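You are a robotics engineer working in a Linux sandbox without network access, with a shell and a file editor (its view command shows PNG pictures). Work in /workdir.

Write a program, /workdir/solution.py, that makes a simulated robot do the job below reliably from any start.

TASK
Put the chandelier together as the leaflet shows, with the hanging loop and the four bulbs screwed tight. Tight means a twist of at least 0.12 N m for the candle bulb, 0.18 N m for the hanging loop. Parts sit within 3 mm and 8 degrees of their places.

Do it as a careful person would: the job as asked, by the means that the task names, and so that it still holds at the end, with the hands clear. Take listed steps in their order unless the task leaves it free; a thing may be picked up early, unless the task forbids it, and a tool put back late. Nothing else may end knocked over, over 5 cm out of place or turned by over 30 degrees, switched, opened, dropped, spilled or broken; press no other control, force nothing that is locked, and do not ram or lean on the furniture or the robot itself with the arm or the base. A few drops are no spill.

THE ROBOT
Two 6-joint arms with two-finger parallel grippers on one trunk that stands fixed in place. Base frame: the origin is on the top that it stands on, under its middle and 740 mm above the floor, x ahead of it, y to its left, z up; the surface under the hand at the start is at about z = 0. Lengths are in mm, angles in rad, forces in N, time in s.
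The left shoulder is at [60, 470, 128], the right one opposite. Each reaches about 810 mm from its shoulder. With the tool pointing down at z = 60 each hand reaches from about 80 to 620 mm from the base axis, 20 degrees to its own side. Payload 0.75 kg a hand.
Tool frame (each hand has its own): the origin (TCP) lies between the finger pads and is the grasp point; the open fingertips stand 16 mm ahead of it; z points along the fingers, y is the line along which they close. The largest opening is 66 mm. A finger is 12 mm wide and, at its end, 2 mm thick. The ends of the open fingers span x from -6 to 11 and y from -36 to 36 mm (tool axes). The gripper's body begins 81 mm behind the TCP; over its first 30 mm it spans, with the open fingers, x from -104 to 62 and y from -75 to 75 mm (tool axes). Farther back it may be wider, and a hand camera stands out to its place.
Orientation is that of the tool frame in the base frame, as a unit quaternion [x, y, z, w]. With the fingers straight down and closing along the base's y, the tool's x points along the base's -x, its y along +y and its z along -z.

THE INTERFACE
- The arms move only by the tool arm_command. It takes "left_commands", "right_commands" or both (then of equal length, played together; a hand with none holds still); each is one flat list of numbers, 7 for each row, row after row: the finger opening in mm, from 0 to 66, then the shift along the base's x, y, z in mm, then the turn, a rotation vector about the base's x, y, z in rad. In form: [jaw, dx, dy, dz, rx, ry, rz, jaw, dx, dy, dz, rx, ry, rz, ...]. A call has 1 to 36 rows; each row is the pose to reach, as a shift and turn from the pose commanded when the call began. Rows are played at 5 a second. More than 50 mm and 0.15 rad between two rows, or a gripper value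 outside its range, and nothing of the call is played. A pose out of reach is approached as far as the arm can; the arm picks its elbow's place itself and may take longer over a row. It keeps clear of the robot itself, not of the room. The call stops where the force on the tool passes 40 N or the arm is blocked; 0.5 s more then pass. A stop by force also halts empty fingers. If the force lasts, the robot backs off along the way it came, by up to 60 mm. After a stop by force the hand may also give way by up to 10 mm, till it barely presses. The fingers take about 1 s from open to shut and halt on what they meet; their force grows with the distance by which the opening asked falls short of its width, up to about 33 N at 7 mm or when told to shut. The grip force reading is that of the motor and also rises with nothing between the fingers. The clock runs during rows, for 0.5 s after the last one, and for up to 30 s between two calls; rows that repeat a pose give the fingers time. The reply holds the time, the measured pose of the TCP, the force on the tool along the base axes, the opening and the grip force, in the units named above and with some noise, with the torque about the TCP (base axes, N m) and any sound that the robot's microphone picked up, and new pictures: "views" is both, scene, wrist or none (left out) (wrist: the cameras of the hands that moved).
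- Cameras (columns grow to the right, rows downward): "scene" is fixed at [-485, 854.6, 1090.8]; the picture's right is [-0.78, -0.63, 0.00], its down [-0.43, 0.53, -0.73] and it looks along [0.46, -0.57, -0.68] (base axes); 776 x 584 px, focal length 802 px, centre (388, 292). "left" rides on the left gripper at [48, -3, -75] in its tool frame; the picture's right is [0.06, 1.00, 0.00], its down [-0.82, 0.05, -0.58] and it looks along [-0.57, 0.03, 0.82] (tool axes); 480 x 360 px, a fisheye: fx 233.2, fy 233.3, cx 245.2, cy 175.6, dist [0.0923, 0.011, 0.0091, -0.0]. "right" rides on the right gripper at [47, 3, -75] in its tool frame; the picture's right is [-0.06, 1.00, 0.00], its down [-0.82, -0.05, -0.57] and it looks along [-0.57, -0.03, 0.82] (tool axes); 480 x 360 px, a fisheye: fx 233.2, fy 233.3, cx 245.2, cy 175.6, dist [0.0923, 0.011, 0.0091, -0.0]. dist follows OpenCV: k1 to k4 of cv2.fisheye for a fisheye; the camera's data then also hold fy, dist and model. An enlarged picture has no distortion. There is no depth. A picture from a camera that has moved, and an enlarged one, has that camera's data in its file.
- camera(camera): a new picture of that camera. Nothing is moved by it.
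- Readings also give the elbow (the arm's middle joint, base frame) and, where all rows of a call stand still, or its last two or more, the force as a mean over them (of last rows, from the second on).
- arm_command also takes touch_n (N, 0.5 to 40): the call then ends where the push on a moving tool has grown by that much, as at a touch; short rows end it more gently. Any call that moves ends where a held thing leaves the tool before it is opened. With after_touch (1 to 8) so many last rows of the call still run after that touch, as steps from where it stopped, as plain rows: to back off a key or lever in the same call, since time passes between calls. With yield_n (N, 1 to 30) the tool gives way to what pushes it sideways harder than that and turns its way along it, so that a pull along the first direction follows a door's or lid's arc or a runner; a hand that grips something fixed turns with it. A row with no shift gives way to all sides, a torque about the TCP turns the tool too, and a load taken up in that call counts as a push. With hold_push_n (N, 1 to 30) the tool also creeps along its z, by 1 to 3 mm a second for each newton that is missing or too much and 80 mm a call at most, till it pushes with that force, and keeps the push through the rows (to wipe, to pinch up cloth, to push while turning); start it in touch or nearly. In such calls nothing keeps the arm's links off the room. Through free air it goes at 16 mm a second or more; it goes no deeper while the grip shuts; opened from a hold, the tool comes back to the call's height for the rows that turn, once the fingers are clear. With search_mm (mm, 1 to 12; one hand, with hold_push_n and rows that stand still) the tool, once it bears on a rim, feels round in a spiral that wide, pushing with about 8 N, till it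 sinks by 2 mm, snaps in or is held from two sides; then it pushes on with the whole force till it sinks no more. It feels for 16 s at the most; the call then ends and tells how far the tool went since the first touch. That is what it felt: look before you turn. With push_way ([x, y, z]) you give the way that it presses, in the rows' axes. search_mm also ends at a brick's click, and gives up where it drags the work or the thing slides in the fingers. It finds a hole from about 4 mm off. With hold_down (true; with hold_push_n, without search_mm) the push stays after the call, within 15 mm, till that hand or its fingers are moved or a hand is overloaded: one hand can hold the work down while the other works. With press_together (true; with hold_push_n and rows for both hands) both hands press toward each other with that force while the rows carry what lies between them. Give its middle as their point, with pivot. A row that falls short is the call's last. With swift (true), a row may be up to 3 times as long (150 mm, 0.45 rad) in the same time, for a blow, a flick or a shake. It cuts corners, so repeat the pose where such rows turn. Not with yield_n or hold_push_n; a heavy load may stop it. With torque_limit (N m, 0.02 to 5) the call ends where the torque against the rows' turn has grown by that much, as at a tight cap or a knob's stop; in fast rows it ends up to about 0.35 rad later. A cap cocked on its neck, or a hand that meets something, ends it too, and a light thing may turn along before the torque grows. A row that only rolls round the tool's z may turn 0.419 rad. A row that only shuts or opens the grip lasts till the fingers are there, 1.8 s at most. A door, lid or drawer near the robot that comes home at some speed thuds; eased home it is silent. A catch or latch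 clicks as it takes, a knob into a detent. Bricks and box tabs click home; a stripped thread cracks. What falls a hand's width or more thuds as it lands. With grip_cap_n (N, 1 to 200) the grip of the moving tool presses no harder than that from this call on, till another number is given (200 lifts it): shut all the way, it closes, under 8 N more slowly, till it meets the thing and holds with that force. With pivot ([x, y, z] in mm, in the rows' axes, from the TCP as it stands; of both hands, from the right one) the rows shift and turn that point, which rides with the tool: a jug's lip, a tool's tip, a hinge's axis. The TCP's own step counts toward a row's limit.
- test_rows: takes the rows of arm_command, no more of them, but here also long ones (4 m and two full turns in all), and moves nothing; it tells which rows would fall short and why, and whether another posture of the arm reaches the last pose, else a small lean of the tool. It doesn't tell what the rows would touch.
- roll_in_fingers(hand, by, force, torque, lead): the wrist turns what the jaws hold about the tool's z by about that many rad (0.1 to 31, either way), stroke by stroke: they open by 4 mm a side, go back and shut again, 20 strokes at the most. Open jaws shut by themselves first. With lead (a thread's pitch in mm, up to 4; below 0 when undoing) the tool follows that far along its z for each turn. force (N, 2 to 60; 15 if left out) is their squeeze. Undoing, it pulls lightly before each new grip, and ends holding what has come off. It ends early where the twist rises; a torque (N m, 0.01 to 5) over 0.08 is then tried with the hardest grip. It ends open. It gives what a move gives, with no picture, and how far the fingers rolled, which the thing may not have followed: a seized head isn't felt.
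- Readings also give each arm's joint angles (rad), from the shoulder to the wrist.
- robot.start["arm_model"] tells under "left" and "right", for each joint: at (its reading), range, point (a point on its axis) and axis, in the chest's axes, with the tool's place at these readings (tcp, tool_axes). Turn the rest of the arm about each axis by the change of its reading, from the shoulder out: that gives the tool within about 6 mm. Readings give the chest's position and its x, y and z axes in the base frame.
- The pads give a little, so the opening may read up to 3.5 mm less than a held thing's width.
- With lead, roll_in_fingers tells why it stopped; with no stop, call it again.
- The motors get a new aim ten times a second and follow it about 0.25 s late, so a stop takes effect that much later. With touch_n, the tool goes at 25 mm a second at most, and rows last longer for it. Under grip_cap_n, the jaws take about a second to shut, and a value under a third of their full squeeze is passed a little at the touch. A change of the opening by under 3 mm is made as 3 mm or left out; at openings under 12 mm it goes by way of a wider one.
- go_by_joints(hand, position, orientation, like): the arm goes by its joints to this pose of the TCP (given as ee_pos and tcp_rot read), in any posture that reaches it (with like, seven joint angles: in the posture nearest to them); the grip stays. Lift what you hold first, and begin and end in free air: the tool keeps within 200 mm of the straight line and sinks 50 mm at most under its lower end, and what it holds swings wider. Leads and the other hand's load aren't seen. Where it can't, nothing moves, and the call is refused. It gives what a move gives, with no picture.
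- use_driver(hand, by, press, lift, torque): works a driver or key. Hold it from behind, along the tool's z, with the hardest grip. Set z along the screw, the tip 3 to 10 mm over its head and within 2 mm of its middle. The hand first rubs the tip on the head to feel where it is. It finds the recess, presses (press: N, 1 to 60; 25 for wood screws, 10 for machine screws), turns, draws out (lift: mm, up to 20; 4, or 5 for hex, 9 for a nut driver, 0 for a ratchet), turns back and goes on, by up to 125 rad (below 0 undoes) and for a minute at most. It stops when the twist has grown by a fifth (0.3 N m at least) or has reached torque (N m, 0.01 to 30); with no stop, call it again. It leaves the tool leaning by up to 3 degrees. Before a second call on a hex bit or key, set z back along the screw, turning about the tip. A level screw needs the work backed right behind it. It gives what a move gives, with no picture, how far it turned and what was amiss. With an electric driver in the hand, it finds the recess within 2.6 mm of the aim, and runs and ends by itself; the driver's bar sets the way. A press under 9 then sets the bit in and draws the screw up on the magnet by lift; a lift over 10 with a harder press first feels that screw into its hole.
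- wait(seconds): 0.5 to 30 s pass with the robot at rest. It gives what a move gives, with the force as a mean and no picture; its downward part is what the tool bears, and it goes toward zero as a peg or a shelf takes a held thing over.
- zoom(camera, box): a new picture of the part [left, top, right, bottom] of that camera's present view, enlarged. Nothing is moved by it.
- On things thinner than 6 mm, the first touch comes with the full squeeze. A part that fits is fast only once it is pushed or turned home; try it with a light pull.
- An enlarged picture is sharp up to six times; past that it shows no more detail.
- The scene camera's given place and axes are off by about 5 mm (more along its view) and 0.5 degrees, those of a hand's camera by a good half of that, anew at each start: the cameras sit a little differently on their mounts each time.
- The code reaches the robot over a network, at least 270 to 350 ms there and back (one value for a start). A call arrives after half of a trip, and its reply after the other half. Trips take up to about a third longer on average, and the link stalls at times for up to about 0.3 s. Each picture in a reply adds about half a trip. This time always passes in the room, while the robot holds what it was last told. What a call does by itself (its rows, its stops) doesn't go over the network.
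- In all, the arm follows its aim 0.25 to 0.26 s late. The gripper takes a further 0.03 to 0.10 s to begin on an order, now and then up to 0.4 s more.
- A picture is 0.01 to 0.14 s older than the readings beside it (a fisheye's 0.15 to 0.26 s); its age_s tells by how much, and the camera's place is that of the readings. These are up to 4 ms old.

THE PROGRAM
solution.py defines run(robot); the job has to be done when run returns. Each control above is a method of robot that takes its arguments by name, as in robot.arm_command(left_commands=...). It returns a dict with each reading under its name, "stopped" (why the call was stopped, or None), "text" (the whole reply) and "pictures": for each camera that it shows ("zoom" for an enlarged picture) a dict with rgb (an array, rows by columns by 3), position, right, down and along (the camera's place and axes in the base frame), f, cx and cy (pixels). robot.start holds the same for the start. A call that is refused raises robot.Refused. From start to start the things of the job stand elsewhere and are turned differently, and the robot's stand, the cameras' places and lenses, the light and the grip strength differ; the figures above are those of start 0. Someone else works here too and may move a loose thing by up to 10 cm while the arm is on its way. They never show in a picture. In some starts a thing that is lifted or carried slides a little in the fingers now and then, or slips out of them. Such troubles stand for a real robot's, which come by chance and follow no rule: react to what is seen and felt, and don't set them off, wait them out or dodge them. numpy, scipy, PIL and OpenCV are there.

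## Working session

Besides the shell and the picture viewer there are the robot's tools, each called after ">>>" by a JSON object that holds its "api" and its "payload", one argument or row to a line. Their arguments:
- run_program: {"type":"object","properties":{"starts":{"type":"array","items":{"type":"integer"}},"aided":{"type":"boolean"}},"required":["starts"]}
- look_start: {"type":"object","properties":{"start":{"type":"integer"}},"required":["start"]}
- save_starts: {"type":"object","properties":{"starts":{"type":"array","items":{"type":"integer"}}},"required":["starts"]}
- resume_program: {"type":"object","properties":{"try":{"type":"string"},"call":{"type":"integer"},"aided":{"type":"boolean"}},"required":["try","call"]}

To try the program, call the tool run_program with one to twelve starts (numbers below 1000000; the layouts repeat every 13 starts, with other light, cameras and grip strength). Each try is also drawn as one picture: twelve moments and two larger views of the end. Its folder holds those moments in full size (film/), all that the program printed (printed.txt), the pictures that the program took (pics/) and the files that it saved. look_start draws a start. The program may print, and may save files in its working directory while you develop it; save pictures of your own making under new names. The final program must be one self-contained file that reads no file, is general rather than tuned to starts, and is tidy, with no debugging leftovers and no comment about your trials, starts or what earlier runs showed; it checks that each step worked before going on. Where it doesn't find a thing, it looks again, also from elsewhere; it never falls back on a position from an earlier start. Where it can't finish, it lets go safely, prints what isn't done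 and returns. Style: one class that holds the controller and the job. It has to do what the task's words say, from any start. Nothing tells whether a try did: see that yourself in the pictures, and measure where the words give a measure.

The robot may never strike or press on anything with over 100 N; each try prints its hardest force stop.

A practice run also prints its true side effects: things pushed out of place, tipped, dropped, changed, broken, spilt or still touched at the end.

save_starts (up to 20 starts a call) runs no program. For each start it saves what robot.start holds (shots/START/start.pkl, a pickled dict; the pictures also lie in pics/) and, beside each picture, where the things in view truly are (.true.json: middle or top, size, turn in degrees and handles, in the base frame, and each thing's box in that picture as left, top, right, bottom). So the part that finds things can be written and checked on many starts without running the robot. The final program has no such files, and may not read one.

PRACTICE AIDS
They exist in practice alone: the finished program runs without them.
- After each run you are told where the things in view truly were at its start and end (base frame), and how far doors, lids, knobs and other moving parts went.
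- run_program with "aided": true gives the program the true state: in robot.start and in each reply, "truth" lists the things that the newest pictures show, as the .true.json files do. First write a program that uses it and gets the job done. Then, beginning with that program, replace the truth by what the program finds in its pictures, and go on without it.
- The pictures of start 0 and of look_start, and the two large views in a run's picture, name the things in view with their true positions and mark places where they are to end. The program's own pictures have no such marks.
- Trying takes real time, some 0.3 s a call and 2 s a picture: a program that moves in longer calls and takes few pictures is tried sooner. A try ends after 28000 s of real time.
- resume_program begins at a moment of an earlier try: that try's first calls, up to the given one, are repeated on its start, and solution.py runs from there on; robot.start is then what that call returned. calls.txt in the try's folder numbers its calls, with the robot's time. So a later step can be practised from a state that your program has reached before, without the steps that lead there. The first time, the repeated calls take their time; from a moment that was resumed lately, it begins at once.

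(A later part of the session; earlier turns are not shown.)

>>> {"api": "run_program", "payload": {
  "starts": [120,121,122,123,124,125,126,127],
  "aided": true
}}

```text
start 120: the program ran to its end; ended at 3650 s after 1389 calls; force stops 0; side effects: none; picture: runs/032_start120/film.png
truly, at the start (base frame, mm): drip dish middle [48.0, 238.0, 9.0], turned -92.0 degrees; candle collar middle [288.0, 191.0, 8.0], turned -68.0 degrees; candle sleeve middle [169.0, -153.0, 25.0], turned -80.0 degrees; drip dish middle [82.0, 334.0, 9.0], turned -88.0 degrees; candle collar middle [275.0, 262.0, 8.0], turned -75.0 degrees; candle sleeve middle [211.0, -225.0, 25.0], turned -87.0 degrees; drip dish middle [201.0, 225.0, 9.0], turned -100.0 degrees; candle collar middle [325.0, 378.0, 8.0], turned -67.0 degrees; candle sleeve middle [131.0, -336.0, 25.0], turned -104.0 degrees; drip dish middle [195.0, 325.0, 9.0], turned -55.0 degrees; candle collar middle [260.0, 429.0, 8.0], turned -52.0 degrees; candle sleeve middle [207.0, -347.0, 25.0], turned -76.0 degrees; center vase middle [84.0, -137.0, 34.0], turned -111.0 degrees; neck bead middle [104.0, -246.0, 14.0], turned -103.0 degrees; candle bulb middle [270.0, -166.0, 50.0], turned -90.0 degrees; candle bulb middle [270.0, -232.0, 50.0], turned -90.0 degrees
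truly, at the end (base frame, mm): drip dish middle [284.0, 107.0, 51.0], turned 51.0 degrees; candle collar middle [87.0, -45.0, 53.0], turned -126.0 degrees; candle sleeve middle [285.0, 108.0, 86.0], turned -64.0 degrees; drip dish middle [262.0, -68.0, 51.0], turned 78.0 degrees; candle collar middle [109.0, 131.0, 53.0], turned -90.0 degrees; candle sleeve middle [109.0, 130.0, 86.0], turned -20.0 degrees; drip dish middle [109.0, 131.0, 51.0], turned -145.0 degrees; candle collar middle [285.0, 108.0, 53.0], turned -150.0 degrees; candle sleeve middle [87.0, -45.0, 86.0], turned -78.0 degrees; drip dish middle [86.0, -44.0, 51.0], turned -47.0 degrees; candle collar middle [261.0, -68.0, 53.0], turned -5.0 degrees; candle sleeve middle [262.0, -67.0, 86.0], turned 1.0 degrees; center vase middle [186.0, 31.0, 76.0], turned -87.0 degrees; neck bead middle [186.0, 32.0, 124.0], turned -10.0 degrees; candle bulb middle [262.0, -67.0, 142.0], turned -90.0 degrees; candle bulb middle [86.0, -45.0, 142.0], turned -83.0 degrees
Setback: injected before entry.
Setback: phantom.
Setback: injected in regrip.
Setback: the dish does not sit as it should.
Setback: phantom.
Setback: dropped on seat.
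Setback: phantom.
Setback: no collar can be taken to its seat.
Setback: injected before entry.
Setback: the sleeve does not sit as it should.
Setback: phantom.
Setback: injected before entry.
Setback: injected in regrip.
Setback: phantom.
The chandelier is put together.

start 121: the program ran to its end; ended at 6311 s after 2319 calls; force stops 0; side effects: none; picture: runs/032_start121/film.png
truly, at the start (base frame, mm): drip dish middle [56.0, 216.0, 9.0], turned -76.0 degrees; candle collar middle [274.0, 168.0, 8.0], turned -90.0 degrees; candle sleeve middle [79.0, -137.0, 25.0], turned -122.0 degrees; drip dish middle [81.0, 316.0, 9.0], turned -65.0 degrees; candle collar middle [270.0, 289.0, 8.0], turned -90.0 degrees; candle sleeve middle [260.0, -111.0, 25.0], turned -62.0 degrees; drip dish middle [183.0, 201.0, 9.0], turned -81.0 degrees; candle collar middle [285.0, 349.0, 8.0], turned -96.0 degrees; candle sleeve middle [73.0, -278.0, 25.0], turned -69.0 degrees; drip dish middle [203.0, 311.0, 9.0], turned -80.0 degrees; candle collar middle [312.0, 454.0, 8.0], turned -63.0 degrees; candle sleeve middle [178.0, -400.0, 25.0], turned -60.0 degrees; center vase middle [8.0, -121.0, 34.0], turned -119.0 degrees; neck bead middle [8.0, -273.0, 14.0], turned -72.0 degrees; candle bulb middle [270.0, -166.0, 50.0], turned -90.0 degrees; candle bulb middle [270.0, -232.0, 50.0], turned -90.0 degrees
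truly, at the end (base frame, mm): drip dish middle [278.0, 109.0, 51.0], turned 68.0 degrees; candle collar middle [262.0, -66.0, 53.0], turned -173.0 degrees; candle sleeve middle [278.0, 110.0, 86.0], turned -27.0 degrees; drip dish middle [262.0, -65.0, 51.0], turned 157.0 degrees; candle collar middle [103.0, 125.0, 53.0], turned -93.0 degrees; candle sleeve middle [262.0, -66.0, 86.0], turned -72.0 degrees; drip dish middle [102.0, 126.0, 51.0], turned 44.0 degrees; candle collar middle [86.0, -49.0, 53.0], turned 160.0 degrees; candle sleeve middle [102.0, 126.0, 86.0], turned 160.0 degrees; drip dish middle [86.0, -49.0, 51.0], turned -33.0 degrees; candle collar middle [278.0, 109.0, 53.0], turned -178.0 degrees; candle sleeve middle [86.0, -50.0, 86.0], turned -22.0 degrees; center vase middle [183.0, 30.0, 76.0], turned -74.0 degrees; neck bead middle [182.0, 30.0, 124.0], turned -2.0 degrees; candle bulb middle [86.0, -50.0, 142.0], turned -51.0 degrees; candle bulb middle [437.0, -160.0, 17.0], turned 28.0 degrees
Setback: phantom.
Setback: the bead does not sit as it should.
Setback: injected before entry.
Setback: injected before entry.
Setback: dropped on seat.
Setback: phantom.
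Setback: injected before entry.
Setback: phantom.
Setback: dropped on seat.
Setback: the collar is not where it was expected.
Setback: injected before entry.
Setback: phantom.
Setback: phantom.
Setback: injected in screw.
Setback: the bulb or its seat is not where it was expected.
Setback: the bulb does not sit as it should.
Setback: the bulb is not where it was expected.
Setback: no bulb is to be found.
Setback: no bulb is to be found.
Setback: no bulb is to be found.
Setback: no bulb is to be found.
Setback: no bulb is to be found.
Setback: no bulb is to be found.
Setback: no bulb is to be found.
Setback: no bulb is to be found.
Not done: bulb.

start 122: the program ran to its end; ended at 3784 s after 1429 calls; force stops 0; side effects: none; picture: runs/032_start122/film.png
truly, at the start (base frame, mm): drip dish middle [58.0, 203.0, 9.0], turned -76.0 degrees; candle collar middle [241.0, 234.0, 8.0], turned -119.0 degrees; candle sleeve middle [200.0, -154.0, 25.0], turned -104.0 degrees; drip dish middle [42.0, 301.0, 9.0], turned -100.0 degrees; candle collar middle [288.0, 291.0, 8.0], turned -91.0 degrees; candle sleeve middle [201.0, -256.0, 25.0], turned -87.0 degrees; drip dish middle [141.0, 189.0, 9.0], turned -101.0 degrees; candle collar middle [218.0, 328.0, 8.0], turned -81.0 degrees; candle sleeve middle [90.0, -242.0, 25.0], turned -101.0 degrees; drip dish middle [154.0, 350.0, 9.0], turned -85.0 degrees; candle collar middle [263.0, 411.0, 8.0], turned -60.0 degrees; candle sleeve middle [157.0, -256.0, 25.0], turned -92.0 degrees; center vase middle [34.0, -149.0, 34.0], turned -62.0 degrees; neck bead middle [107.0, -126.0, 14.0], turned -90.0 degrees; candle bulb middle [270.0, -166.0, 50.0], turned -90.0 degrees; candle bulb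 middle [270.0, -232.0, 50.0], turned -90.0 degrees
truly, at the end (base frame, mm): drip dish middle [284.0, 104.0, 51.0], turned -161.0 degrees; candle collar middle [284.0, 104.0, 53.0], turned -105.0 degrees; candle sleeve middle [284.0, 104.0, 86.0], turned -120.0 degrees; drip dish middle [83.0, -43.0, 51.0], turned 60.0 degrees; candle collar middle [109.0, 131.0, 53.0], turned -177.0 degrees; candle sleeve middle [257.0, -70.0, 86.0], turned -22.0 degrees; drip dish middle [109.0, 132.0, 51.0], turned -86.0 degrees; candle collar middle [82.0, -43.0, 53.0], turned 54.0 degrees; candle sleeve middle [109.0, 130.0, 86.0], turned -27.0 degrees; drip dish middle [257.0, -69.0, 51.0], turned 44.0 degrees; candle collar middle [258.0, -71.0, 53.0], turned -5.0 degrees; candle sleeve middle [83.0, -43.0, 86.0], turned 1.0 degrees; center vase middle [183.0, 30.0, 76.0], turned -49.0 degrees; neck bead middle [184.0, 30.0, 124.0], turned -125.0 degrees; candle bulb middle [257.0, -70.0, 142.0], turned -70.0 degrees; candle bulb middle [83.0, -44.0, 142.0], turned -71.0 degrees
Setback: the vase does not sit as it should.
Setback: injected before entry.
Setback: phantom.
Setback: phantom.
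Setback: injected before entry.
Setback: phantom.
Setback: dropped on seat.
Setback: phantom.
Setback: no collar can be taken to its seat.
Setback: no collar can be taken to its seat.
Setback: phantom.
Setback: dropped on seat.
Setback: dropped on seat.
Setback: injected before entry.
The chandelier is put together.

start 123: the program ran to its end; ended at 937 s after 610 calls; force stops 0; side effects: none; picture: runs/032_start123/film.png
truly, at the start (base frame, mm): drip dish middle [-1.0, 152.0, 9.0], turned -95.0 degrees; candle collar middle [222.0, 189.0, 8.0], turned -94.0 degrees; candle sleeve middle [228.0, -110.0, 25.0], turned -87.0 degrees; drip dish middle [45.0, 309.0, 9.0], turned -79.0 degrees; candle collar middle [290.0, 205.0, 8.0], turned -59.0 degrees; candle sleeve middle [108.0, -238.0, 25.0], turned -87.0 degrees; drip dish middle [151.0, 181.0, 9.0], turned -84.0 degrees; candle collar middle [204.0, 298.0, 8.0], turned -90.0 degrees; candle sleeve middle [180.0, -301.0, 25.0], turned -106.0 degrees; drip dish middle [189.0, 369.0, 9.0], turned -100.0 degrees; candle collar middle [268.0, 330.0, 8.0], turned -81.0 degrees; candle sleeve middle [94.0, -333.0, 25.0], turned -26.0 degrees; center vase middle [81.0, -160.0, 34.0], turned -75.0 degrees; neck bead middle [73.0, -290.0, 14.0], turned -127.0 degrees; candle bulb middle [270.0, -166.0, 50.0], turned -90.0 degrees; candle bulb middle [270.0, -232.0, 50.0], turned -90.0 degrees
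truly, at the end (base frame, mm): drip dish middle [-1.0, 152.0, 9.0], turned -95.0 degrees; candle collar middle [222.0, 189.0, 8.0], turned -94.0 degrees; candle sleeve middle [228.0, -110.0, 25.0], turned -87.0 degrees; drip dish middle [45.0, 309.0, 9.0], turned -79.0 degrees; candle collar middle [290.0, 205.0, 8.0], turned -59.0 degrees; candle sleeve middle [108.0, -238.0, 25.0], turned -87.0 degrees; drip dish middle [151.0, 181.0, 9.0], turned -84.0 degrees; candle collar middle [204.0, 298.0, 8.0], turned -90.0 degrees; candle sleeve middle [180.0, -301.0, 25.0], turned -106.0 degrees; drip dish middle [189.0, 369.0, 9.0], turned -100.0 degrees; candle collar middle [268.0, 330.0, 8.0], turned -81.0 degrees; candle sleeve middle [94.0, -333.0, 25.0], turned -26.0 degrees; center vase middle [184.0, 30.0, 76.0], turned -88.0 degrees; neck bead middle [186.0, 30.0, 124.0], turned 80.0 degrees; candle bulb middle [270.0, -166.0, 50.0], turned -90.0 degrees; candle bulb middle [270.0, -232.0, 50.0], turned -90.0 degrees
Setback: dropped on seat.
Setback: dropped on seat.
Setback: no loop can be taken to its seat.
Setback: no loop can be taken to its seat.
Setback: no loop can be taken to its seat.
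Setback: no loop can be taken to its seat.
Setback: no loop can be taken to its seat.
Setback: no loop can be taken to its seat.
Setback: no loop can be taken to its seat.
Setback: no loop can be taken to its seat.
Not done: loop, dish, dish, dish, dish, collar, collar, collar, collar, sleeve, sleeve, sleeve, sleeve, bulb, bulb, bulb, bulb.

start 124: the program ran to its end; ended at 1103 s after 406 calls; force stops 5, the hardest at 40 N; side effects: chand frame is still touched; picture: runs/032_start124/film.png
truly, at the start (base frame, mm): drip dish middle [19.0, 218.0, 9.0], turned -80.0 degrees; candle collar middle [306.0, 172.0, 8.0], turned -81.0 degrees; candle sleeve middle [124.0, -172.0, 25.0], turned -76.0 degrees; drip dish middle [14.0, 326.0, 9.0], turned -69.0 degrees; candle collar middle [243.0, 278.0, 8.0], turned -60.0 degrees; candle sleeve middle [187.0, -106.0, 25.0], turned -102.0 degrees; drip dish middle [137.0, 228.0, 9.0], turned -84.0 degrees; candle collar middle [314.0, 349.0, 8.0], turned -116.0 degrees; candle sleeve middle [105.0, -242.0, 25.0], turned -89.0 degrees; drip dish middle [166.0, 347.0, 9.0], turned -89.0 degrees; candle collar middle [190.0, 432.0, 8.0], turned -128.0 degrees; candle sleeve middle [189.0, -355.0, 25.0], turned -118.0 degrees; center vase middle [60.0, -166.0, 34.0], turned -86.0 degrees; neck bead middle [11.0, -246.0, 14.0], turned -59.0 degrees; candle bulb middle [270.0, -166.0, 50.0], turned -90.0 degrees; candle bulb middle [270.0, -232.0, 50.0], turned -90.0 degrees
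truly, at the end (base frame, mm): drip dish middle [44.0, 126.0, 9.0], turned -86.0 degrees; candle collar middle [306.0, 172.0, 8.0], turned -81.0 degrees; candle sleeve middle [124.0, -172.0, 25.0], turned -76.0 degrees; drip dish middle [14.0, 326.0, 9.0], turned -69.0 degrees; candle collar middle [243.0, 278.0, 8.0], turned -60.0 degrees; candle sleeve middle [176.0, -115.0, 25.0], turned -110.0 degrees; drip dish middle [137.0, 228.0, 9.0], turned -84.0 degrees; candle collar middle [314.0, 349.0, 8.0], turned -116.0 degrees; candle sleeve middle [105.0, -242.0, 25.0], turned -89.0 degrees; drip dish middle [166.0, 347.0, 9.0], turned -89.0 degrees; candle collar middle [190.0, 432.0, 8.0], turned -128.0 degrees; candle sleeve middle [189.0, -355.0, 25.0], turned -118.0 degrees; center vase middle [119.0, -6.0, 100.0], turned 6.0 degrees; neck bead middle [127.0, -13.0, 147.0], turned 37.0 degrees; candle bulb middle [270.0, -166.0, 50.0], turned -90.0 degrees; candle bulb middle [270.0, -232.0, 50.0], turned -90.0 degrees
Setback: injected before entry.
Setback: phantom.
Setback: injected in regrip.
Setback: the dish is not where it was expected.
Setback: the loop or its seat is not where it was expected.
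Setback: the right arm was stopped: stopped in row 7 (right hand): the force on the tool passed its limit at 40 N (the readings are from after the stop); the commanded pose is now the measured one.
Setback: the right arm was stopped: stopped in row 8 (right hand): the force on the tool passed its limit at 40 N (the readings are from after the stop); the commanded pose is now the measured one.
Setback: the right arm was stopped: stopped in row 8 (right hand): the force on the tool passed its limit at 40 N (the readings are from after the stop); the commanded pose is now the measured one.
Setback: the right arm was stopped: stopped in row 15 (right hand): the force on the tool passed its limit at 40 N (the readings are from after the stop); the commanded pose is now the measured one.
Setback: the right arm was stopped: stopped in row 11 (right hand): the force on the tool passed its limit at 40 N (the readings are from after the stop); the commanded pose is now the measured one.
Setback: the loop has slipped out of the fingers.
Setback: the loop has slipped out of the fingers.
Not done: loop, dish, dish, dish, dish, collar, collar, collar, collar, sleeve, sleeve, sleeve, sleeve, bulb, bulb, bulb, bulb.

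start 125: the program ran to its end; ended at 3835 s after 1458 calls; force stops 0; side effects: none; picture: runs/032_start125/film.png
truly, at the start (base frame, mm): drip dish middle [6.0, 201.0, 9.0], turned -75.0 degrees; candle collar middle [351.0, 186.0, 8.0], turned -59.0 degrees; candle sleeve middle [254.0, -114.0, 25.0], turned -70.0 degrees; drip dish middle [72.0, 305.0, 9.0], turned -95.0 degrees; candle collar middle [265.0, 249.0, 8.0], turned -85.0 degrees; candle sleeve middle [125.0, -143.0, 25.0], turned -86.0 degrees; drip dish middle [138.0, 218.0, 9.0], turned -70.0 degrees; candle collar middle [366.0, 289.0, 8.0], turned -94.0 degrees; candle sleeve middle [209.0, -254.0, 25.0], turned -73.0 degrees; drip dish middle [187.0, 310.0, 9.0], turned -93.0 degrees; candle collar middle [351.0, 422.0, 8.0], turned -106.0 degrees; candle sleeve middle [122.0, -332.0, 25.0], turned -111.0 degrees; center vase middle [2.0, -98.0, 34.0], turned -85.0 degrees; neck bead middle [109.0, -242.0, 14.0], turned -86.0 degrees; candle bulb middle [270.0, -166.0, 50.0], turned -90.0 degrees; candle bulb middle [270.0, -232.0, 50.0], turned -90.0 degrees
truly, at the end (base frame, mm): drip dish middle [120.0, 134.0, 51.0], turned -85.0 degrees; candle collar middle [253.0, -78.0, 53.0], turned -79.0 degrees; candle sleeve middle [253.0, -77.0, 86.0], turned -88.0 degrees; drip dish middle [254.0, -78.0, 51.0], turned 122.0 degrees; candle collar middle [120.0, 133.0, 53.0], turned -134.0 degrees; candle sleeve middle [292.0, 95.0, 86.0], turned -77.0 degrees; drip dish middle [292.0, 95.0, 51.0], turned 28.0 degrees; candle collar middle [81.0, -39.0, 53.0], turned -94.0 degrees; candle sleeve middle [81.0, -39.0, 86.0], turned 20.0 degrees; drip dish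 middle [81.0, -39.0, 51.0], turned -78.0 degrees; candle collar middle [292.0, 95.0, 53.0], turned 153.0 degrees; candle sleeve middle [119.0, 133.0, 86.0], turned 11.0 degrees; center vase middle [187.0, 29.0, 76.0], turned -75.0 degrees; neck bead middle [186.0, 28.0, 124.0], turned 169.0 degrees; candle bulb middle [253.0, -77.0, 142.0], turned -96.0 degrees; candle bulb middle [81.0, -39.0, 142.0], turned -74.0 degrees
Setback: phantom.
Setback: the bead does not sit as it should.
Setback: injected before entry.
Setback: the loop has slipped out of the fingers.
Setback: injected before entry.
Setback: dropped on seat.
Setback: phantom.
Setback: injected before entry.
Setback: phantom.
Setback: no collar can be taken to its seat.
Setback: no collar can be taken to its seat.
Setback: dropped on seat.
Setback: injected before entry.
Setback: phantom.
Setback: phantom.
Setback: injected in screw.
The chandelier is put together.

start 126: the program ran to its end; ended at 3719 s after 1418 calls; force stops 0; side effects: none; picture: runs/032_start126/film.png
truly, at the start (base frame, mm): drip dish middle [10.0, 116.0, 9.0], turned -95.0 degrees; candle collar middle [250.0, 192.0, 8.0], turned -120.0 degrees; candle sleeve middle [133.0, -180.0, 25.0], turned -72.0 degrees; drip dish middle [45.0, 327.0, 9.0], turned -71.0 degrees; candle collar middle [232.0, 300.0, 8.0], turned -80.0 degrees; candle sleeve middle [155.0, -129.0, 25.0], turned -120.0 degrees; drip dish middle [123.0, 192.0, 9.0], turned -105.0 degrees; candle collar middle [337.0, 317.0, 8.0], turned -98.0 degrees; candle sleeve middle [116.0, -274.0, 25.0], turned -107.0 degrees; drip dish middle [152.0, 304.0, 9.0], turned -83.0 degrees; candle collar middle [184.0, 447.0, 8.0], turned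 -100.0 degrees; candle sleeve middle [217.0, -344.0, 25.0], turned -106.0 degrees; center vase middle [64.0, -161.0, 34.0], turned -111.0 degrees; neck bead middle [42.0, -281.0, 14.0], turned -113.0 degrees; candle bulb middle [270.0, -166.0, 50.0], turned -90.0 degrees; candle bulb middle [270.0, -232.0, 50.0], turned -90.0 degrees
truly, at the end (base frame, mm): drip dish middle [108.0, 130.0, 51.0], turned -132.0 degrees; candle collar middle [84.0, -45.0, 53.0], turned 163.0 degrees; candle sleeve middle [108.0, 129.0, 86.0], turned -37.0 degrees; drip dish middle [259.0, -70.0, 51.0], turned 116.0 degrees; candle collar middle [108.0, 129.0, 53.0], turned -123.0 degrees; candle sleeve middle [283.0, 105.0, 86.0], turned -114.0 degrees; drip dish middle [283.0, 105.0, 51.0], turned -13.0 degrees; candle collar middle [283.0, 105.0, 53.0], turned -178.0 degrees; candle sleeve middle [84.0, -45.0, 86.0], turned -93.0 degrees; drip dish middle [83.0, -46.0, 51.0], turned -50.0 degrees; candle collar middle [259.0, -69.0, 53.0], turned -7.0 degrees; candle sleeve middle [259.0, -69.0, 86.0], turned -43.0 degrees; center vase middle [183.0, 31.0, 76.0], turned -27.0 degrees; neck bead middle [184.0, 31.0, 124.0], turned -11.0 degrees; candle bulb middle [259.0, -69.0, 142.0], turned -81.0 degrees; candle bulb middle [84.0, -45.0, 142.0], turned -95.0 degrees
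Setback: the vase does not sit as it should.
Setback: injected before entry.
Setback: phantom.
Setback: phantom.
Setback: injected before entry.
Setback: phantom.
Setback: dropped on seat.
Setback: phantom.
Setback: no collar can be taken to its seat.
Setback: no collar can be taken to its seat.
Setback: phantom.
Setback: dropped on seat.
Setback: dropped on seat.
Setback: injected before entry.
The chandelier is put together.

start 127: the program ran to its end; ended at 1354 s after 440 calls; force stops 0; side effects: none; picture: runs/032_start127/film.png
truly, at the start (base frame, mm): drip dish middle [45.0, 194.0, 9.0], turned -121.0 degrees; candle collar middle [298.0, 184.0, 8.0], turned -111.0 degrees; candle sleeve middle [215.0, -147.0, 25.0], turned -90.0 degrees; drip dish middle [77.0, 281.0, 9.0], turned -84.0 degrees; candle collar middle [365.0, 278.0, 8.0], turned -89.0 degrees; candle sleeve middle [169.0, -142.0, 25.0], turned -59.0 degrees; drip dish middle [171.0, 214.0, 9.0], turned -88.0 degrees; candle collar middle [263.0, 278.0, 8.0], turned -96.0 degrees; candle sleeve middle [203.0, -211.0, 25.0], turned -78.0 degrees; drip dish middle [171.0, 368.0, 9.0], turned -62.0 degrees; candle collar middle [246.0, 369.0, 8.0], turned -67.0 degrees; candle sleeve middle [130.0, -284.0, 25.0], turned -126.0 degrees; center vase middle [100.0, -149.0, 34.0], turned -83.0 degrees; neck bead middle [73.0, -218.0, 14.0], turned -71.0 degrees; candle bulb middle [270.0, -166.0, 50.0], turned -90.0 degrees; candle bulb middle [270.0, -232.0, 50.0], turned -90.0 degrees
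truly, at the end (base frame, mm): drip dish middle [45.0, 194.0, 9.0], turned -121.0 degrees; candle collar middle [298.0, 184.0, 8.0], turned -111.0 degrees; candle sleeve middle [215.0, -147.0, 25.0], turned -90.0 degrees; drip dish middle [77.0, 281.0, 9.0], turned -84.0 degrees; candle collar middle [365.0, 278.0, 8.0], turned -89.0 degrees; candle sleeve middle [169.0, -142.0, 25.0], turned -59.0 degrees; drip dish middle [171.0, 214.0, 9.0], turned -88.0 degrees; candle collar middle [263.0, 278.0, 8.0], turned -96.0 degrees; candle sleeve middle [203.0, -211.0, 25.0], turned -78.0 degrees; drip dish middle [171.0, 368.0, 9.0], turned -62.0 degrees; candle collar middle [246.0, 369.0, 8.0], turned -67.0 degrees; candle sleeve middle [130.0, -284.0, 25.0], turned -126.0 degrees; center vase middle [186.0, 30.0, 76.0], turned -43.0 degrees; neck bead middle [186.0, 30.0, 124.0], turned -140.0 degrees; candle bulb middle [270.0, -166.0, 50.0], turned -90.0 degrees; candle bulb middle [270.0, -232.0, 50.0], turned -90.0 degrees
Setback: dropped on seat.
Setback: dropped on seat.
Setback: injected in screw.
Setback: the loop is no longer on its seat.
Setback: the loop is no longer on its seat.
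Setback: the loop is no longer on its seat.
Setback: the loop is no longer on its seat.
Setback: the loop is no longer on its seat.
Setback: the loop is no longer on its seat.
Setback: the loop is no longer on its seat.
Not done: loop, dish, dish, dish, dish, collar, collar, collar, collar, sleeve, sleeve, sleeve, sleeve, bulb, bulb, bulb, bulb.
```

```bash
cd /workdir; grep -h "INSPECTED" runs/032_start12{0,1,4,5}/dev.txt | cut -c1-260
```

```text
[74]  INSPECTED 6 frame:1.72 todo 19
[128]  INSPECTED 6 frame:1.72 vase:1.68 bead:0.04(LOST) todo 18
[230]  INSPECTED 6 frame:1.71 vase:1.70 bead:1.91 loop:1.73 todo 17
[366]  INSPECTED 6 frame:1.72 vase:1.67 bead:1.92 loop:1.70 dish:1.59 todo 17
[406]  INSPECTED 6 frame:1.73 vase:1.66 bead:1.91 loop:1.70 dish:1.64 dish:0.16(LOST) todo 15
[498]  INSPECTED 6 frame:1.75 vase:1.64 bead:1.93 loop:1.69 dish:1.62 dish:1.36 dish:1.70 todo 14
[551]  INSPECTED 6 frame:1.79 vase:1.67 bead:1.92 loop:1.67 dish:1.60 dish:1.32 dish:1.63 dish:1.64 collar:1.11 todo 12
[566]  INSPECTED 6 frame:1.79 vase:1.70 bead:1.94 loop:1.68 dish:1.63 dish:1.33 dish:1.63 dish:1.63 collar:0.46(LOST) todo 12
[638]  INSPECTED 6 frame:1.70 vase:1.65 bead:1.94 loop:1.73 dish:1.50 dish:1.36 dish:1.62 dish:1.65 collar:1.29 todo 11
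[797]  INSPECTED 6 frame:1.31 vase:1.68 bead:1.93 loop:1.74 dish:1.48 dish:1.25 dish:1.44 dish:1.42 collar:1.39 collar:1.26 collar:1.28 collar:1.41 sleeve:1.81 todo 9
[836]  INSPECTED 6 frame:1.42 vase:1.69 bead:1.93 loop:1.75 dish:1.48 dish:1.30 dish:1.48 dish:1.41 collar:1.47 collar:1.58 collar:1.26 collar:1.45 sleeve:1.83 sleeve:0.05(LOST) todo 7
[996]  INSPECTED 6 frame:1.46 vase:1.64 bead:1.93 loop:1.76 dish:1.48 dish:1.29 dish:1.47 dish:1.46 collar:1.45 collar:1.38 collar:1.51 collar:1.41 sleeve:1.77 sleeve:1.90 sleeve:1.91 sleeve:1.85 todo 4
[1157]  INSPECTED 6 frame:1.44 vase:1.69 bead:1.92 loop:1.75 dish:1.50 dish:1.27 dish:1.49 dish:1.48 collar:1.42 collar:1.40 collar:1.50 collar:1.37 sleeve:1.70 sleeve:1.80 sleeve:1.89 sleeve:1.84 bulb:1.67 bulb:1.79 todo 3
[1216]  INSPECTED 6 frame:1.44 vase:1.70 bead:1.91 loop:1.73 dish:1.57 dish:1.28 dish:1.52 dish:1.49 collar:1.52 collar:1.38 collar:1.51 collar:1.44 sleeve:1.65 sleeve:1.74 sleeve:1.85 sleeve:1.84 bulb:1.66 bulb:1.74 bulb:0.38(LOST) todo 2
[1387]  INSPECTED 6 frame:1.50 vase:1.70 bead:1.90 loop:1.74 dish:1.55 dish:1.30 dish:1.41 dish:1.50 collar:1.42 collar:1.24 collar:1.49 collar:1.53 sleeve:1.53 sleeve:1.72 sleeve:1.67 sleeve:1.51 bulb:1.65 bulb:1.68 bulb:1.80 bulb:1.77 todo 0
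[50]  INSPECTED 6 frame:1.70 vase:0.00(LOST) todo 19
[142]  INSPECTED 6 frame:1.70 vase:1.67 bead:1.77 todo 18
[220]  INSPECTED 6 frame:1.71 vase:1.66 bead:1.79 todo 17
[376]  INSPECTED 6 frame:1.70 vase:1.68 bead:1.89 loop:1.64 todo 16
[463]  INSPECTED 6 frame:1.74 vase:1.61 bead:1.89 loop:1.62 dish:1.62 dish:1.39 todo 15
[519]  INSPECTED 6 frame:1.74 vase:1.65 bead:1.86 loop:1.62 dish:1.64 dish:1.41 dish:1.60 dish:0.30(LOST) todo 13
[626]  INSPECTED 6 frame:1.73 vase:1.62 bead:1.86 loop:1.62 dish:1.65 dish:1.38 dish:1.60 dish:1.68 todo 12
[677]  INSPECTED 6 frame:1.66 vase:1.67 bead:1.87 loop:1.68 dish:1.34 dish:1.34 dish:1.57 dish:1.66 collar:1.29 collar:0.36(LOST) todo 11
[798]  INSPECTED 6 frame:1.42 vase:1.63 bead:1.87 loop:1.66 dish:1.42 dish:1.24 dish:1.44 dish:1.69 collar:1.28 collar:1.44 collar:1.17 todo 10
[818]  INSPECTED 6 frame:1.42 vase:1.66 bead:1.88 loop:1.65 dish:1.40 dish:1.20 dish:1.52 dish:1.65 collar:1.30 collar:1.42 collar:1.20 todo 9
[900]  INSPECTED 6 frame:1.27 vase:1.58 bead:1.87 loop:1.69 dish:1.39 dish:1.24 dish:1.48 dish:1.52 collar:1.33 collar:1.43 collar:1.15 collar:1.31 todo 8
[991]  INSPECTED 6 frame:1.42 vase:1.66 bead:1.86 loop:1.68 dish:1.40 dish:1.32 dish:1.46 dish:1.43 collar:1.55 collar:1.41 collar:1.53 collar:1.35 sleeve:1.86 sleeve:1.92 sleeve:0.00(LOST) todo 6
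[1074]  INSPECTED 6 frame:1.45 vase:1.67 bead:1.90 loop:1.67 dish:1.42 dish:1.32 dish:1.49 dish:1.45 collar:1.52 collar:1.54 collar:1.27 collar:1.41 sleeve:1.84 sleeve:1.93 sleeve:1.92 sleeve:1.89 bulb:0.41(LOST) todo 4
[1280]  INSPECTED 6 frame:1.40 vase:1.72 bead:1.80 loop:1.69 dish:1.46 dish:1.40 dish:1.40 dish:1.42 collar:1.55 collar:1.50 collar:1.40 collar:1.41 sleeve:1.68 sleeve:1.80 sleeve:1.93 sleeve:1.85 bulb:1.50 bulb:1.72 todo 3
[1342]  INSPECTED 6 frame:1.41 vase:1.68 bead:1.90 loop:1.70 dish:1.41 dish:1.35 dish:1.36 dish:1.41 collar:1.53 collar:1.52 collar:1.39 collar:1.36 sleeve:1.60 sleeve:1.80 sleeve:1.91 sleeve:1.85 bulb:1.47 bulb:1.78 todo 2
[1361]  INSPECTED 6 frame:1.40 vase:1.70 bead:1.91 loop:1.69 dish:1.39 dish:1.35 dish:1.37 dish:1.42 collar:1.56 collar:1.45 collar:1.42 collar:1.39 sleeve:1.61 sleeve:1.77 sleeve:1.91 sleeve:1.86 bulb:1.44 bulb:1.74 todo 2
[1540]  INSPECTED 6 frame:1.40 vase:1.70 bead:1.91 loop:1.63 dish:1.44 dish:1.35 dish:1.41 dish:1.37 collar:1.52 collar:1.48 collar:1.50 collar:1.34 sleeve:1.48 sleeve:1.76 sleeve:1.82 sleeve:1.86 bulb:1.50 bulb:1.80 bulb:1.77 todo 1
[1644]  INSPECTED 6 frame:1.39 vase:1.71 bead:1.93 loop:1.62 dish:1.44 dish:1.34 dish:1.40 dish:1.38 collar:1.52 collar:1.47 collar:1.51 collar:1.34 sleeve:1.46 sleeve:1.75 sleeve:1.81 sleeve:1.86 bulb:1.29 bulb:1.80 bulb:1.80 todo 1
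[1748]  INSPECTED 6 frame:1.40 vase:1.69 bead:1.92 loop:1.62 dish:1.43 dish:1.30 dish:1.41 dish:1.38 collar:1.52 collar:1.46 collar:1.47 collar:1.35 sleeve:1.60 sleeve:1.79 sleeve:1.83 sleeve:1.85 bulb:1.50 bulb:1.81 bulb:1.77 todo 1
[1852]  INSPECTED 6 frame:1.39 vase:1.68 bead:1.92 loop:1.61 dish:1.40 dish:1.33 dish:1.41 dish:1.39 collar:1.55 collar:1.50 collar:1.48 collar:1.38 sleeve:1.47 sleeve:1.69 sleeve:1.81 sleeve:1.87 bulb:1.20 bulb:1.81 bulb:1.79 todo 1
[1956]  INSPECTED 6 frame:1.40 vase:1.71 bead:1.93 loop:1.63 dish:1.42 dish:1.33 dish:1.45 dish:1.39 collar:1.51 collar:1.47 collar:1.48 collar:1.36 sleeve:1.45 sleeve:1.73 sleeve:1.82 sleeve:1.89 bulb:1.24 bulb:1.78 bulb:1.79 todo 1
[2060]  INSPECTED 6 frame:1.40 vase:1.71 bead:1.89 loop:1.64 dish:1.42 dish:1.38 dish:1.43 dish:1.38 collar:1.52 collar:1.49 collar:1.44 collar:1.39 sleeve:1.47 sleeve:1.71 sleeve:1.79 sleeve:1.90 bulb:1.22 bulb:1.81 bulb:1.79 todo 1
[2164]  INSPECTED 6 frame:1.40 vase:1.68 bead:1.93 loop:1.64 dish:1.43 dish:1.35 dish:1.49 dish:1.41 collar:1.47 collar:1.49 collar:1.47 collar:1.39 sleeve:1.46 sleeve:1.74 sleeve:1.78 sleeve:1.87 bulb:1.24 bulb:1.66 bulb:1.78 todo 1
[2268]  INSPECTED 6 frame:1.39 vase:1.70 bead:1.93 loop:1.60 dish:1.45 dish:1.36 dish:1.47 dish:1.48 collar:1.53 collar:1.50 collar:1.46 collar:1.38 sleeve:1.45 sleeve:1.68 sleeve:1.81 sleeve:1.84 bulb:1.20 bulb:1.81 bulb:1.76 todo 1
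[72]  INSPECTED 6 frame:1.68 todo 19
[124]  INSPECTED 6 frame:1.66 vase:1.67 bead:0.06(LOST) todo 18
[235]  INSPECTED 6 frame:1.65 vase:1.71 bead:1.73 loop:1.68 todo 17
[349]  INSPECTED 6 frame:1.65 vase:1.66 bead:1.82 loop:1.61 todo 17
[50]  INSPECTED 6 frame:1.73 vase:0.00(LOST) todo 19
[133]  INSPECTED 6 frame:1.72 vase:1.60 bead:1.80 todo 18
[208]  INSPECTED 6 frame:1.73 vase:1.61 bead:1.78 todo 17
[237]  INSPECTED 6 frame:1.72 vase:1.60 bead:1.80 todo 17
[411]  INSPECTED 6 frame:1.73 vase:1.57 bead:1.91 loop:0.85 todo 16
[484]  INSPECTED 6 frame:1.75 vase:1.68 bead:1.92 loop:0.82 dish:1.62 dish:1.45 todo 15
[539]  INSPECTED 6 frame:1.77 vase:1.64 bead:1.92 loop:0.83 dish:1.61 dish:1.42 dish:1.58 dish:0.24(LOST) todo 13
[636]  INSPECTED 6 frame:1.75 vase:1.56 bead:1.85 loop:1.55 dish:1.66 dish:1.43 dish:1.61 dish:1.64 todo 12
[690]  INSPECTED 6 frame:1.68 vase:1.70 bead:1.91 loop:1.65 dish:1.50 dish:1.53 dish:1.56 dish:1.63 collar:1.68 collar:0.62 todo 11
[705]  INSPECTED 6 frame:1.67 vase:1.73 bead:1.90 loop:1.69 dish:1.52 dish:1.48 dish:1.59 dish:1.66 collar:1.65 collar:0.70 todo 11
[720]  INSPECTED 6 frame:1.68 vase:1.66 bead:1.90 loop:1.70 dish:1.53 dish:1.45 dish:1.62 dish:1.65 collar:1.57 collar:0.43(LOST) todo 11
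[807]  INSPECTED 6 frame:1.41 vase:1.65 bead:1.90 loop:1.70 dish:1.50 dish:1.38 dish:1.31 dish:1.68 collar:1.34 collar:1.43 collar:1.19 todo 10
[902]  INSPECTED 6 frame:1.25 vase:1.71 bead:1.85 loop:1.68 dish:1.54 dish:1.35 dish:1.51 dish:1.43 collar:1.61 collar:1.41 collar:1.26 collar:1.37 todo 8
[985]  INSPECTED 6 frame:1.41 vase:1.71 bead:1.92 loop:1.73 dish:1.49 dish:1.44 dish:1.26 dish:1.44 collar:1.46 collar:1.32 collar:1.52 collar:1.39 sleeve:1.72 sleeve:1.91 sleeve:0.03(LOST) todo 6
[1068]  INSPECTED 6 frame:1.48 vase:1.68 bead:1.92 loop:1.66 dish:1.52 dish:1.48 dish:1.50 dish:1.45 collar:1.41 collar:1.37 collar:1.42 collar:1.45 sleeve:1.71 sleeve:1.91 sleeve:1.94 sleeve:1.92 bulb:0.04(LOST) todo 4
[1270]  INSPECTED 6 frame:1.44 vase:1.72 bead:1.94 loop:1.70 dish:1.53 dish:1.51 dish:1.40 dish:1.44 collar:1.58 collar:1.37 collar:1.48 collar:1.44 sleeve:1.66 sleeve:1.75 sleeve:1.91 sleeve:1.90 bulb:1.57 bulb:1.79 todo 3
[1456]  INSPECTED 6 frame:1.42 vase:1.68 bead:1.94 loop:1.70 dish:1.49 dish:1.37 dish:1.59 dish:1.48 collar:1.61 collar:1.40 collar:1.53 collar:1.49 sleeve:1.56 sleeve:1.73 sleeve:1.78 sleeve:1.72 bulb:1.53 bulb:1.69 bulb:1.83 bulb:1.73 todo 0
```

```bash
cd /workdir && grep -v "settle\|    pic" runs/032_start124/dev.txt | cut -c1-220 | sed -n '28,200p' | grep -v "stroke\|wind" | head -110
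```

```text
[83]  picked held [ 2.5  0.2 10.7] lean 0.31 w 52.6 f 22.0
[86]   watch True left [148.4 167.8 113.9]
[88]    look True vase at [ -0.    1.1 171. ] tilt [-0.1 -0. ] held [ 1.8  0.2 11.2] lean 0.31 w 52.6 f 22.9 frame [185.5  29.6] -0.4 F [0.7, 3.8, -0.4]
[93]    look True vase at [ -0.8  -0.6 156.3] tilt [ 0.1 -0. ] held [ 1.8  0.3 11.2] lean 0.30 w 52.6 f 22.4 frame [185.6  29.5] -0.4 F [0.2, -0.3, -3.6]
[101]    look True vase at [ -0.5   0.1 145.8] tilt [0.4 0.9] held [ 1.7  0.3 11.2] lean 0.30 w 52.6 f 22.9 frame [185.5  29.4] -0.4 F [-0.3, 2.4, 0.0]
[101]   entered
[106]   let go at [-0.2  0.8  2. ] 
[109]    look True vase at [-0.1 -0.1 41.5] tilt [0.3 0.3]  frame [185.4  29.1] -0.4 F [2.0, 3.0, 0.0]
[109] STEP 1 bead t 316.5 cpu 25
[109] FAULT phantom
[109] SETBACK in complete : phantom
[109]  recover
[110]   let go at [ 0. -0. 20.] 
[110]  inspect
[110]   park right
[121]   park left
[124]  INSPECTED 6 frame:1.66 vase:1.67 bead:0.06(LOST) todo 18
[124]    places vase[ 0.3  0.1 41.6]
[124]  search ['bead']
[124]   park right
[131]  searched, missing []
[131] STEP 1 bead t 397.4 cpu 28
[132]  pick bead right [   8. -246.] lean 0.3 hd 0 cost 0.4
[135]    look True bead at [ -85.  -188.     0.3] tilt [-0.   0.1]  frame [185.4  29.7] -0.4 F [0.4, -1.2, -0.7]
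[139]    look True bead at [ -85.1 -188.     0.2] tilt [-0.   0.1]  frame [185.4  29.7] -0.4 F [0.1, -1.1, -3.8]
[142]  picked held [ 2.5 -0.1  6.8] lean 0.31 w 33.6 f 22.9
[142]   park left
[147]   watch True left [112.9 194.2 115.7]
[149]    look True bead at [ -1.4  -1.  176.1] tilt [ 0.2 -0.7] held [2.6 0.  6.6] lean 0.30 w 33.6 f 22.7 frame [185.1  29.2] -0.3 F [-0.3, 0.4, -0.8]
[154]    look True bead at [ -0.1   0.5 158.5] tilt [-0.2 -0.3] held [2.5 0.  6.7] lean 0.30 w 33.6 f 22.4 frame [185.1  29.2] -0.3 F [0.8, 0.0, -0.3]
[162]    look True bead at [ -0.5   0.2 143.4] tilt [0.4 1.5] held [ 2.3 -0.   7. ] lean 0.30 w 33.6 f 22.6 frame [185.2  29.1] -0.4 F [0.2, -0.1, 0.2]
[162]   entered
[164]   let go at [ 0.  -0.7 -0.1] 
[167]    look True bead at [ -0.2  -0.6 109.5] tilt [-0.  -0.4]  frame [185.2  29.2] -0.4 F [-0.1, 2.1, -1.7]
[167] STEP 2 loop t 475.2 cpu 30
[168]  pick loop right [  36.3 -337.7] lean -0.35 hd 99 cost 1.0
[171]    look True loop at [ -57.6 -279.7    0.5] tilt [0.  0.1]  frame [185.2  29.2] -0.4 F [-2.5, 2.9, -1.2]
[175]    look True loop at [ -58.2 -279.8    0.5] tilt [0.  0.1]  frame [185.2  29.2] -0.4 F [0.2, -0.2, -3.0]
[178]  picked held [ 0.6  0.1 10.8] lean -0.36 w 25.6 f 32.6
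[182]   watch True left [ 27.  221.9 118.3]
[184]    look True loop at [ -0.6   1.4 176.4] tilt [-0.1 -0.9] held [ 0.4  0.  11. ] lean -0.35 w 25.5 f 32.7 frame [185.4  29.2] -0.3 F [0.4, 2.4, 1.4]
[187]    look True loop at [  0.3  -1.1 158.3] tilt [0.  0.4] held [ 0.5  0.  11. ] lean -0.35 w 25.5 f 33.0 frame [185.4  29.3] -0.3 F [-2.0, -5.2, -2.5]
[193]    look True loop at [  0.3  -0.1 145.5] tilt [0.3 1.5] held [ 0.9 -0.  10.5] lean -0.35 w 25.5 f 32.6 frame [185.5  29.3] -0.3 F [1.1, 3.4, 0.9]
[193]   entered
[195]   let go at [ 0.2  0.5 -0.9] 
[198]    look True loop at [ -0.1  -0.1 145.2] tilt [0.4 0.4]  frame [185.3  29.4] -0.3 F [-2.9, -7.5, -4.0]
[198]  SCREW
[200]    look True  frame [185.3  29.5] -0.3 F [0.0, 0.3, 0.3]
[206]    look True loop at [ -0.   -0.  145.3] tilt [0.3 0.5]  frame [185.3  29.6] -0.3 F [2.3, -6.9, 2.4]
[213]    look True loop at [ -0.   -0.  145.3] tilt [0.3 0.4]  frame [185.4  29.6] -0.3 F [1.1, -0.8, -1.6]
[216] FAULT regrip
[216] SETBACK in complete : injected in regrip
[216]  recover
[221]  inspect
[221]   park right
[232]   park left
[235]  INSPECTED 6 frame:1.65 vase:1.71 bead:1.73 loop:1.68 todo 17
[235]    places vase[ 0.2  0.3 41.6] bead[ -0.3  -0.4 109.7] loop[ -0.1  -0.1 145.2]
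[235] STEP 2 loop t 642.5 cpu 34
[235]  SCREW
[238]    look True  frame [185.3  29.7] -0.3 F [-2.7, -2.5, -0.8]
[245]    look True loop at [ -0.1  -0.2 145.2] tilt [0.2 0.4]  frame [185.3  29.7] -0.2 F [1.6, -3.9, 0.9]
[253]    look True loop at [ -0.1  -0.1 145.2] tilt [0.2 0.3]  frame [185.9  29.7] 0.3 F [0.7, -3.1, 1.0]
[260]    look True loop at [  0.   -0.1 144.8] tilt [-0.7  0.2]  frame [185.7  29.7] 0.3 F [0.8, -0.4, 0.7]
[268]    look True loop at [  0.1  -0.  144.2] tilt [-1.4  0.4]  frame [185.6  29.6] 0.3 F [-0.7, 2.0, -2.0]
[274]    look True loop at [  0.1  -0.1 143.5] tilt [-1.8  0.2]  frame [185.7  29.5] 0.4 F [-0.2, -0.8, -0.7]
[280]    look True loop at [  0.1  -0.1 142.8] tilt [-2.1  0.3]  frame [185.6  29.5] 0.4 F [1.3, -5.1, 1.8]
[287]    look True loop at [  0.2  -0.1 142. ] tilt [-2.   0.3]  frame [185.7  29.4] 0.4 F [0.1, 2.2, -1.6]
[292]    look True loop at [  0.3  -0.1 141.3] tilt [-2.2  0.3]  frame [185.6  29.4] 0.4 F [1.3, -1.9, -0.4]
[299]    look True loop at [  0.2  -0.2 140.6] tilt [-2.2  0.2]  frame [185.6  29.4] 0.4 F [1.1, -4.7, 2.0]
[305]    look True loop at [  0.2  -0.3 139.9] tilt [-2.4  0.2]  frame [185.7  29.3] 0.5 F [-0.7, 4.0, -3.1]
[311]    look True loop at [  0.2  -0.3 139.2] tilt [-2.4  0.3]  frame [185.7  29.4] 0.4 F [2.1, -7.9, 1.9]
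[318]    look True loop at [  0.2  -0.3 138.5] tilt [-2.2  0.4]  frame [185.6  29.3] 0.4 F [-0.8, 3.2, -1.6]
[321]   STOPPED stopped in row 11 (left hand): the torque grew by the amount asked; the commanded pose is now the measured one
[328] STEP 3 dish t 932.8 cpu 38
[329]  pick dish left [ 20.9 219.5] lean 0.0 hd 260 cost 0.25
[329]   park right
[334]    look False dish at [-74.7 103.2  -1.2] tilt [-0.1  0.2]  frame [185.5  29.3] 0.5 F [-1.9, 0.9, -0.9]
[334] SETBACK in complete : the dish is not where it was expected
[334]  recover
[336]  inspect
[346]   park left
[349] FAULT reseat
[349]  INSPECTED 6 frame:1.65 vase:1.66 bead:1.82 loop:1.61 todo 17
[349]    places vase[ 0.3  0.1 41.6] bead[ -0.4   0.2 109.9] loop[  0.3  -0.3 137.9]
[349]  search ['dish']
[355]  searched, missing []
[355] STEP 2 loop t 1017.0 cpu 41
[371]  pick loop right [185.9  28.8] lean 0.3 hd 76 cost 2.77
[374]    look True loop at [  0.4  -0.9 137.9] tilt [-0.5  0.3]  frame [185.4  29.4] 0.5 F [1.3, 5.0, 2.4]
[378]    look True loop at [  0.5  -0.8 137.9] tilt [-0.4  0.3]  frame [185.4  29.4] 0.5 F [-1.1, 0.3, -0.3]
[381]  picked held [ 0.2 -0.1 12.1] lean 0.28 w 25.6 f 33.1
[384]   watch True left [-140.8  177.   119.3]
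[386]    look False loop at [  0.7  -2.  155.2] tilt [0.3 1.2] held [ 0.4 -0.  12. ] lean 0.27 w 25.6 f 32.8 frame [181.9  29.6] -0.9 F [0.5, 0.1, -15.1]
[386] SETBACK in complete : the loop or its seat is not where it was expected
[386]  recover
[387]  set down loop
[389]   STOPPED stopped in row 7 (right hand): the force on the tool passed its limit at 40 N (the readings are from after the
[389] SETBACK in recover : the right arm was stopped: stopped in row 7 (right hand): the force on the tool passed its limit at 40 N (the readings are from after the stop); the commanded pose is now the measured one
[389]  recover
[390]  set down loop
[392]   STOPPED stopped in row 8 (right hand): the force on the tool passed its limit at 40 N (the readings are from after the
[392] SETBACK in recover : the right arm was stopped: stopped in row 8 (right hand): the force on the tool passed its limit at 40 N (the readings are from after the stop); the commanded pose is now the measured one
[392]  recover
[393]  set down loop
[395]   STOPPED stopped in row 8 (right hand): the force on the tool passed its limit at 40 N (the readings are from after the
[395] SETBACK in recover : the right arm was stopped: stopped in row 8 (right hand): the force on the tool passed its limit at 40 N (the readings are from after the stop); the commanded pose is now the measured one
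[395]  recover
[396]  set down loop
[398]   STOPPED stopped in row 15 (right hand): the force on the tool passed its limit at 40 N (the readings are from after th
```

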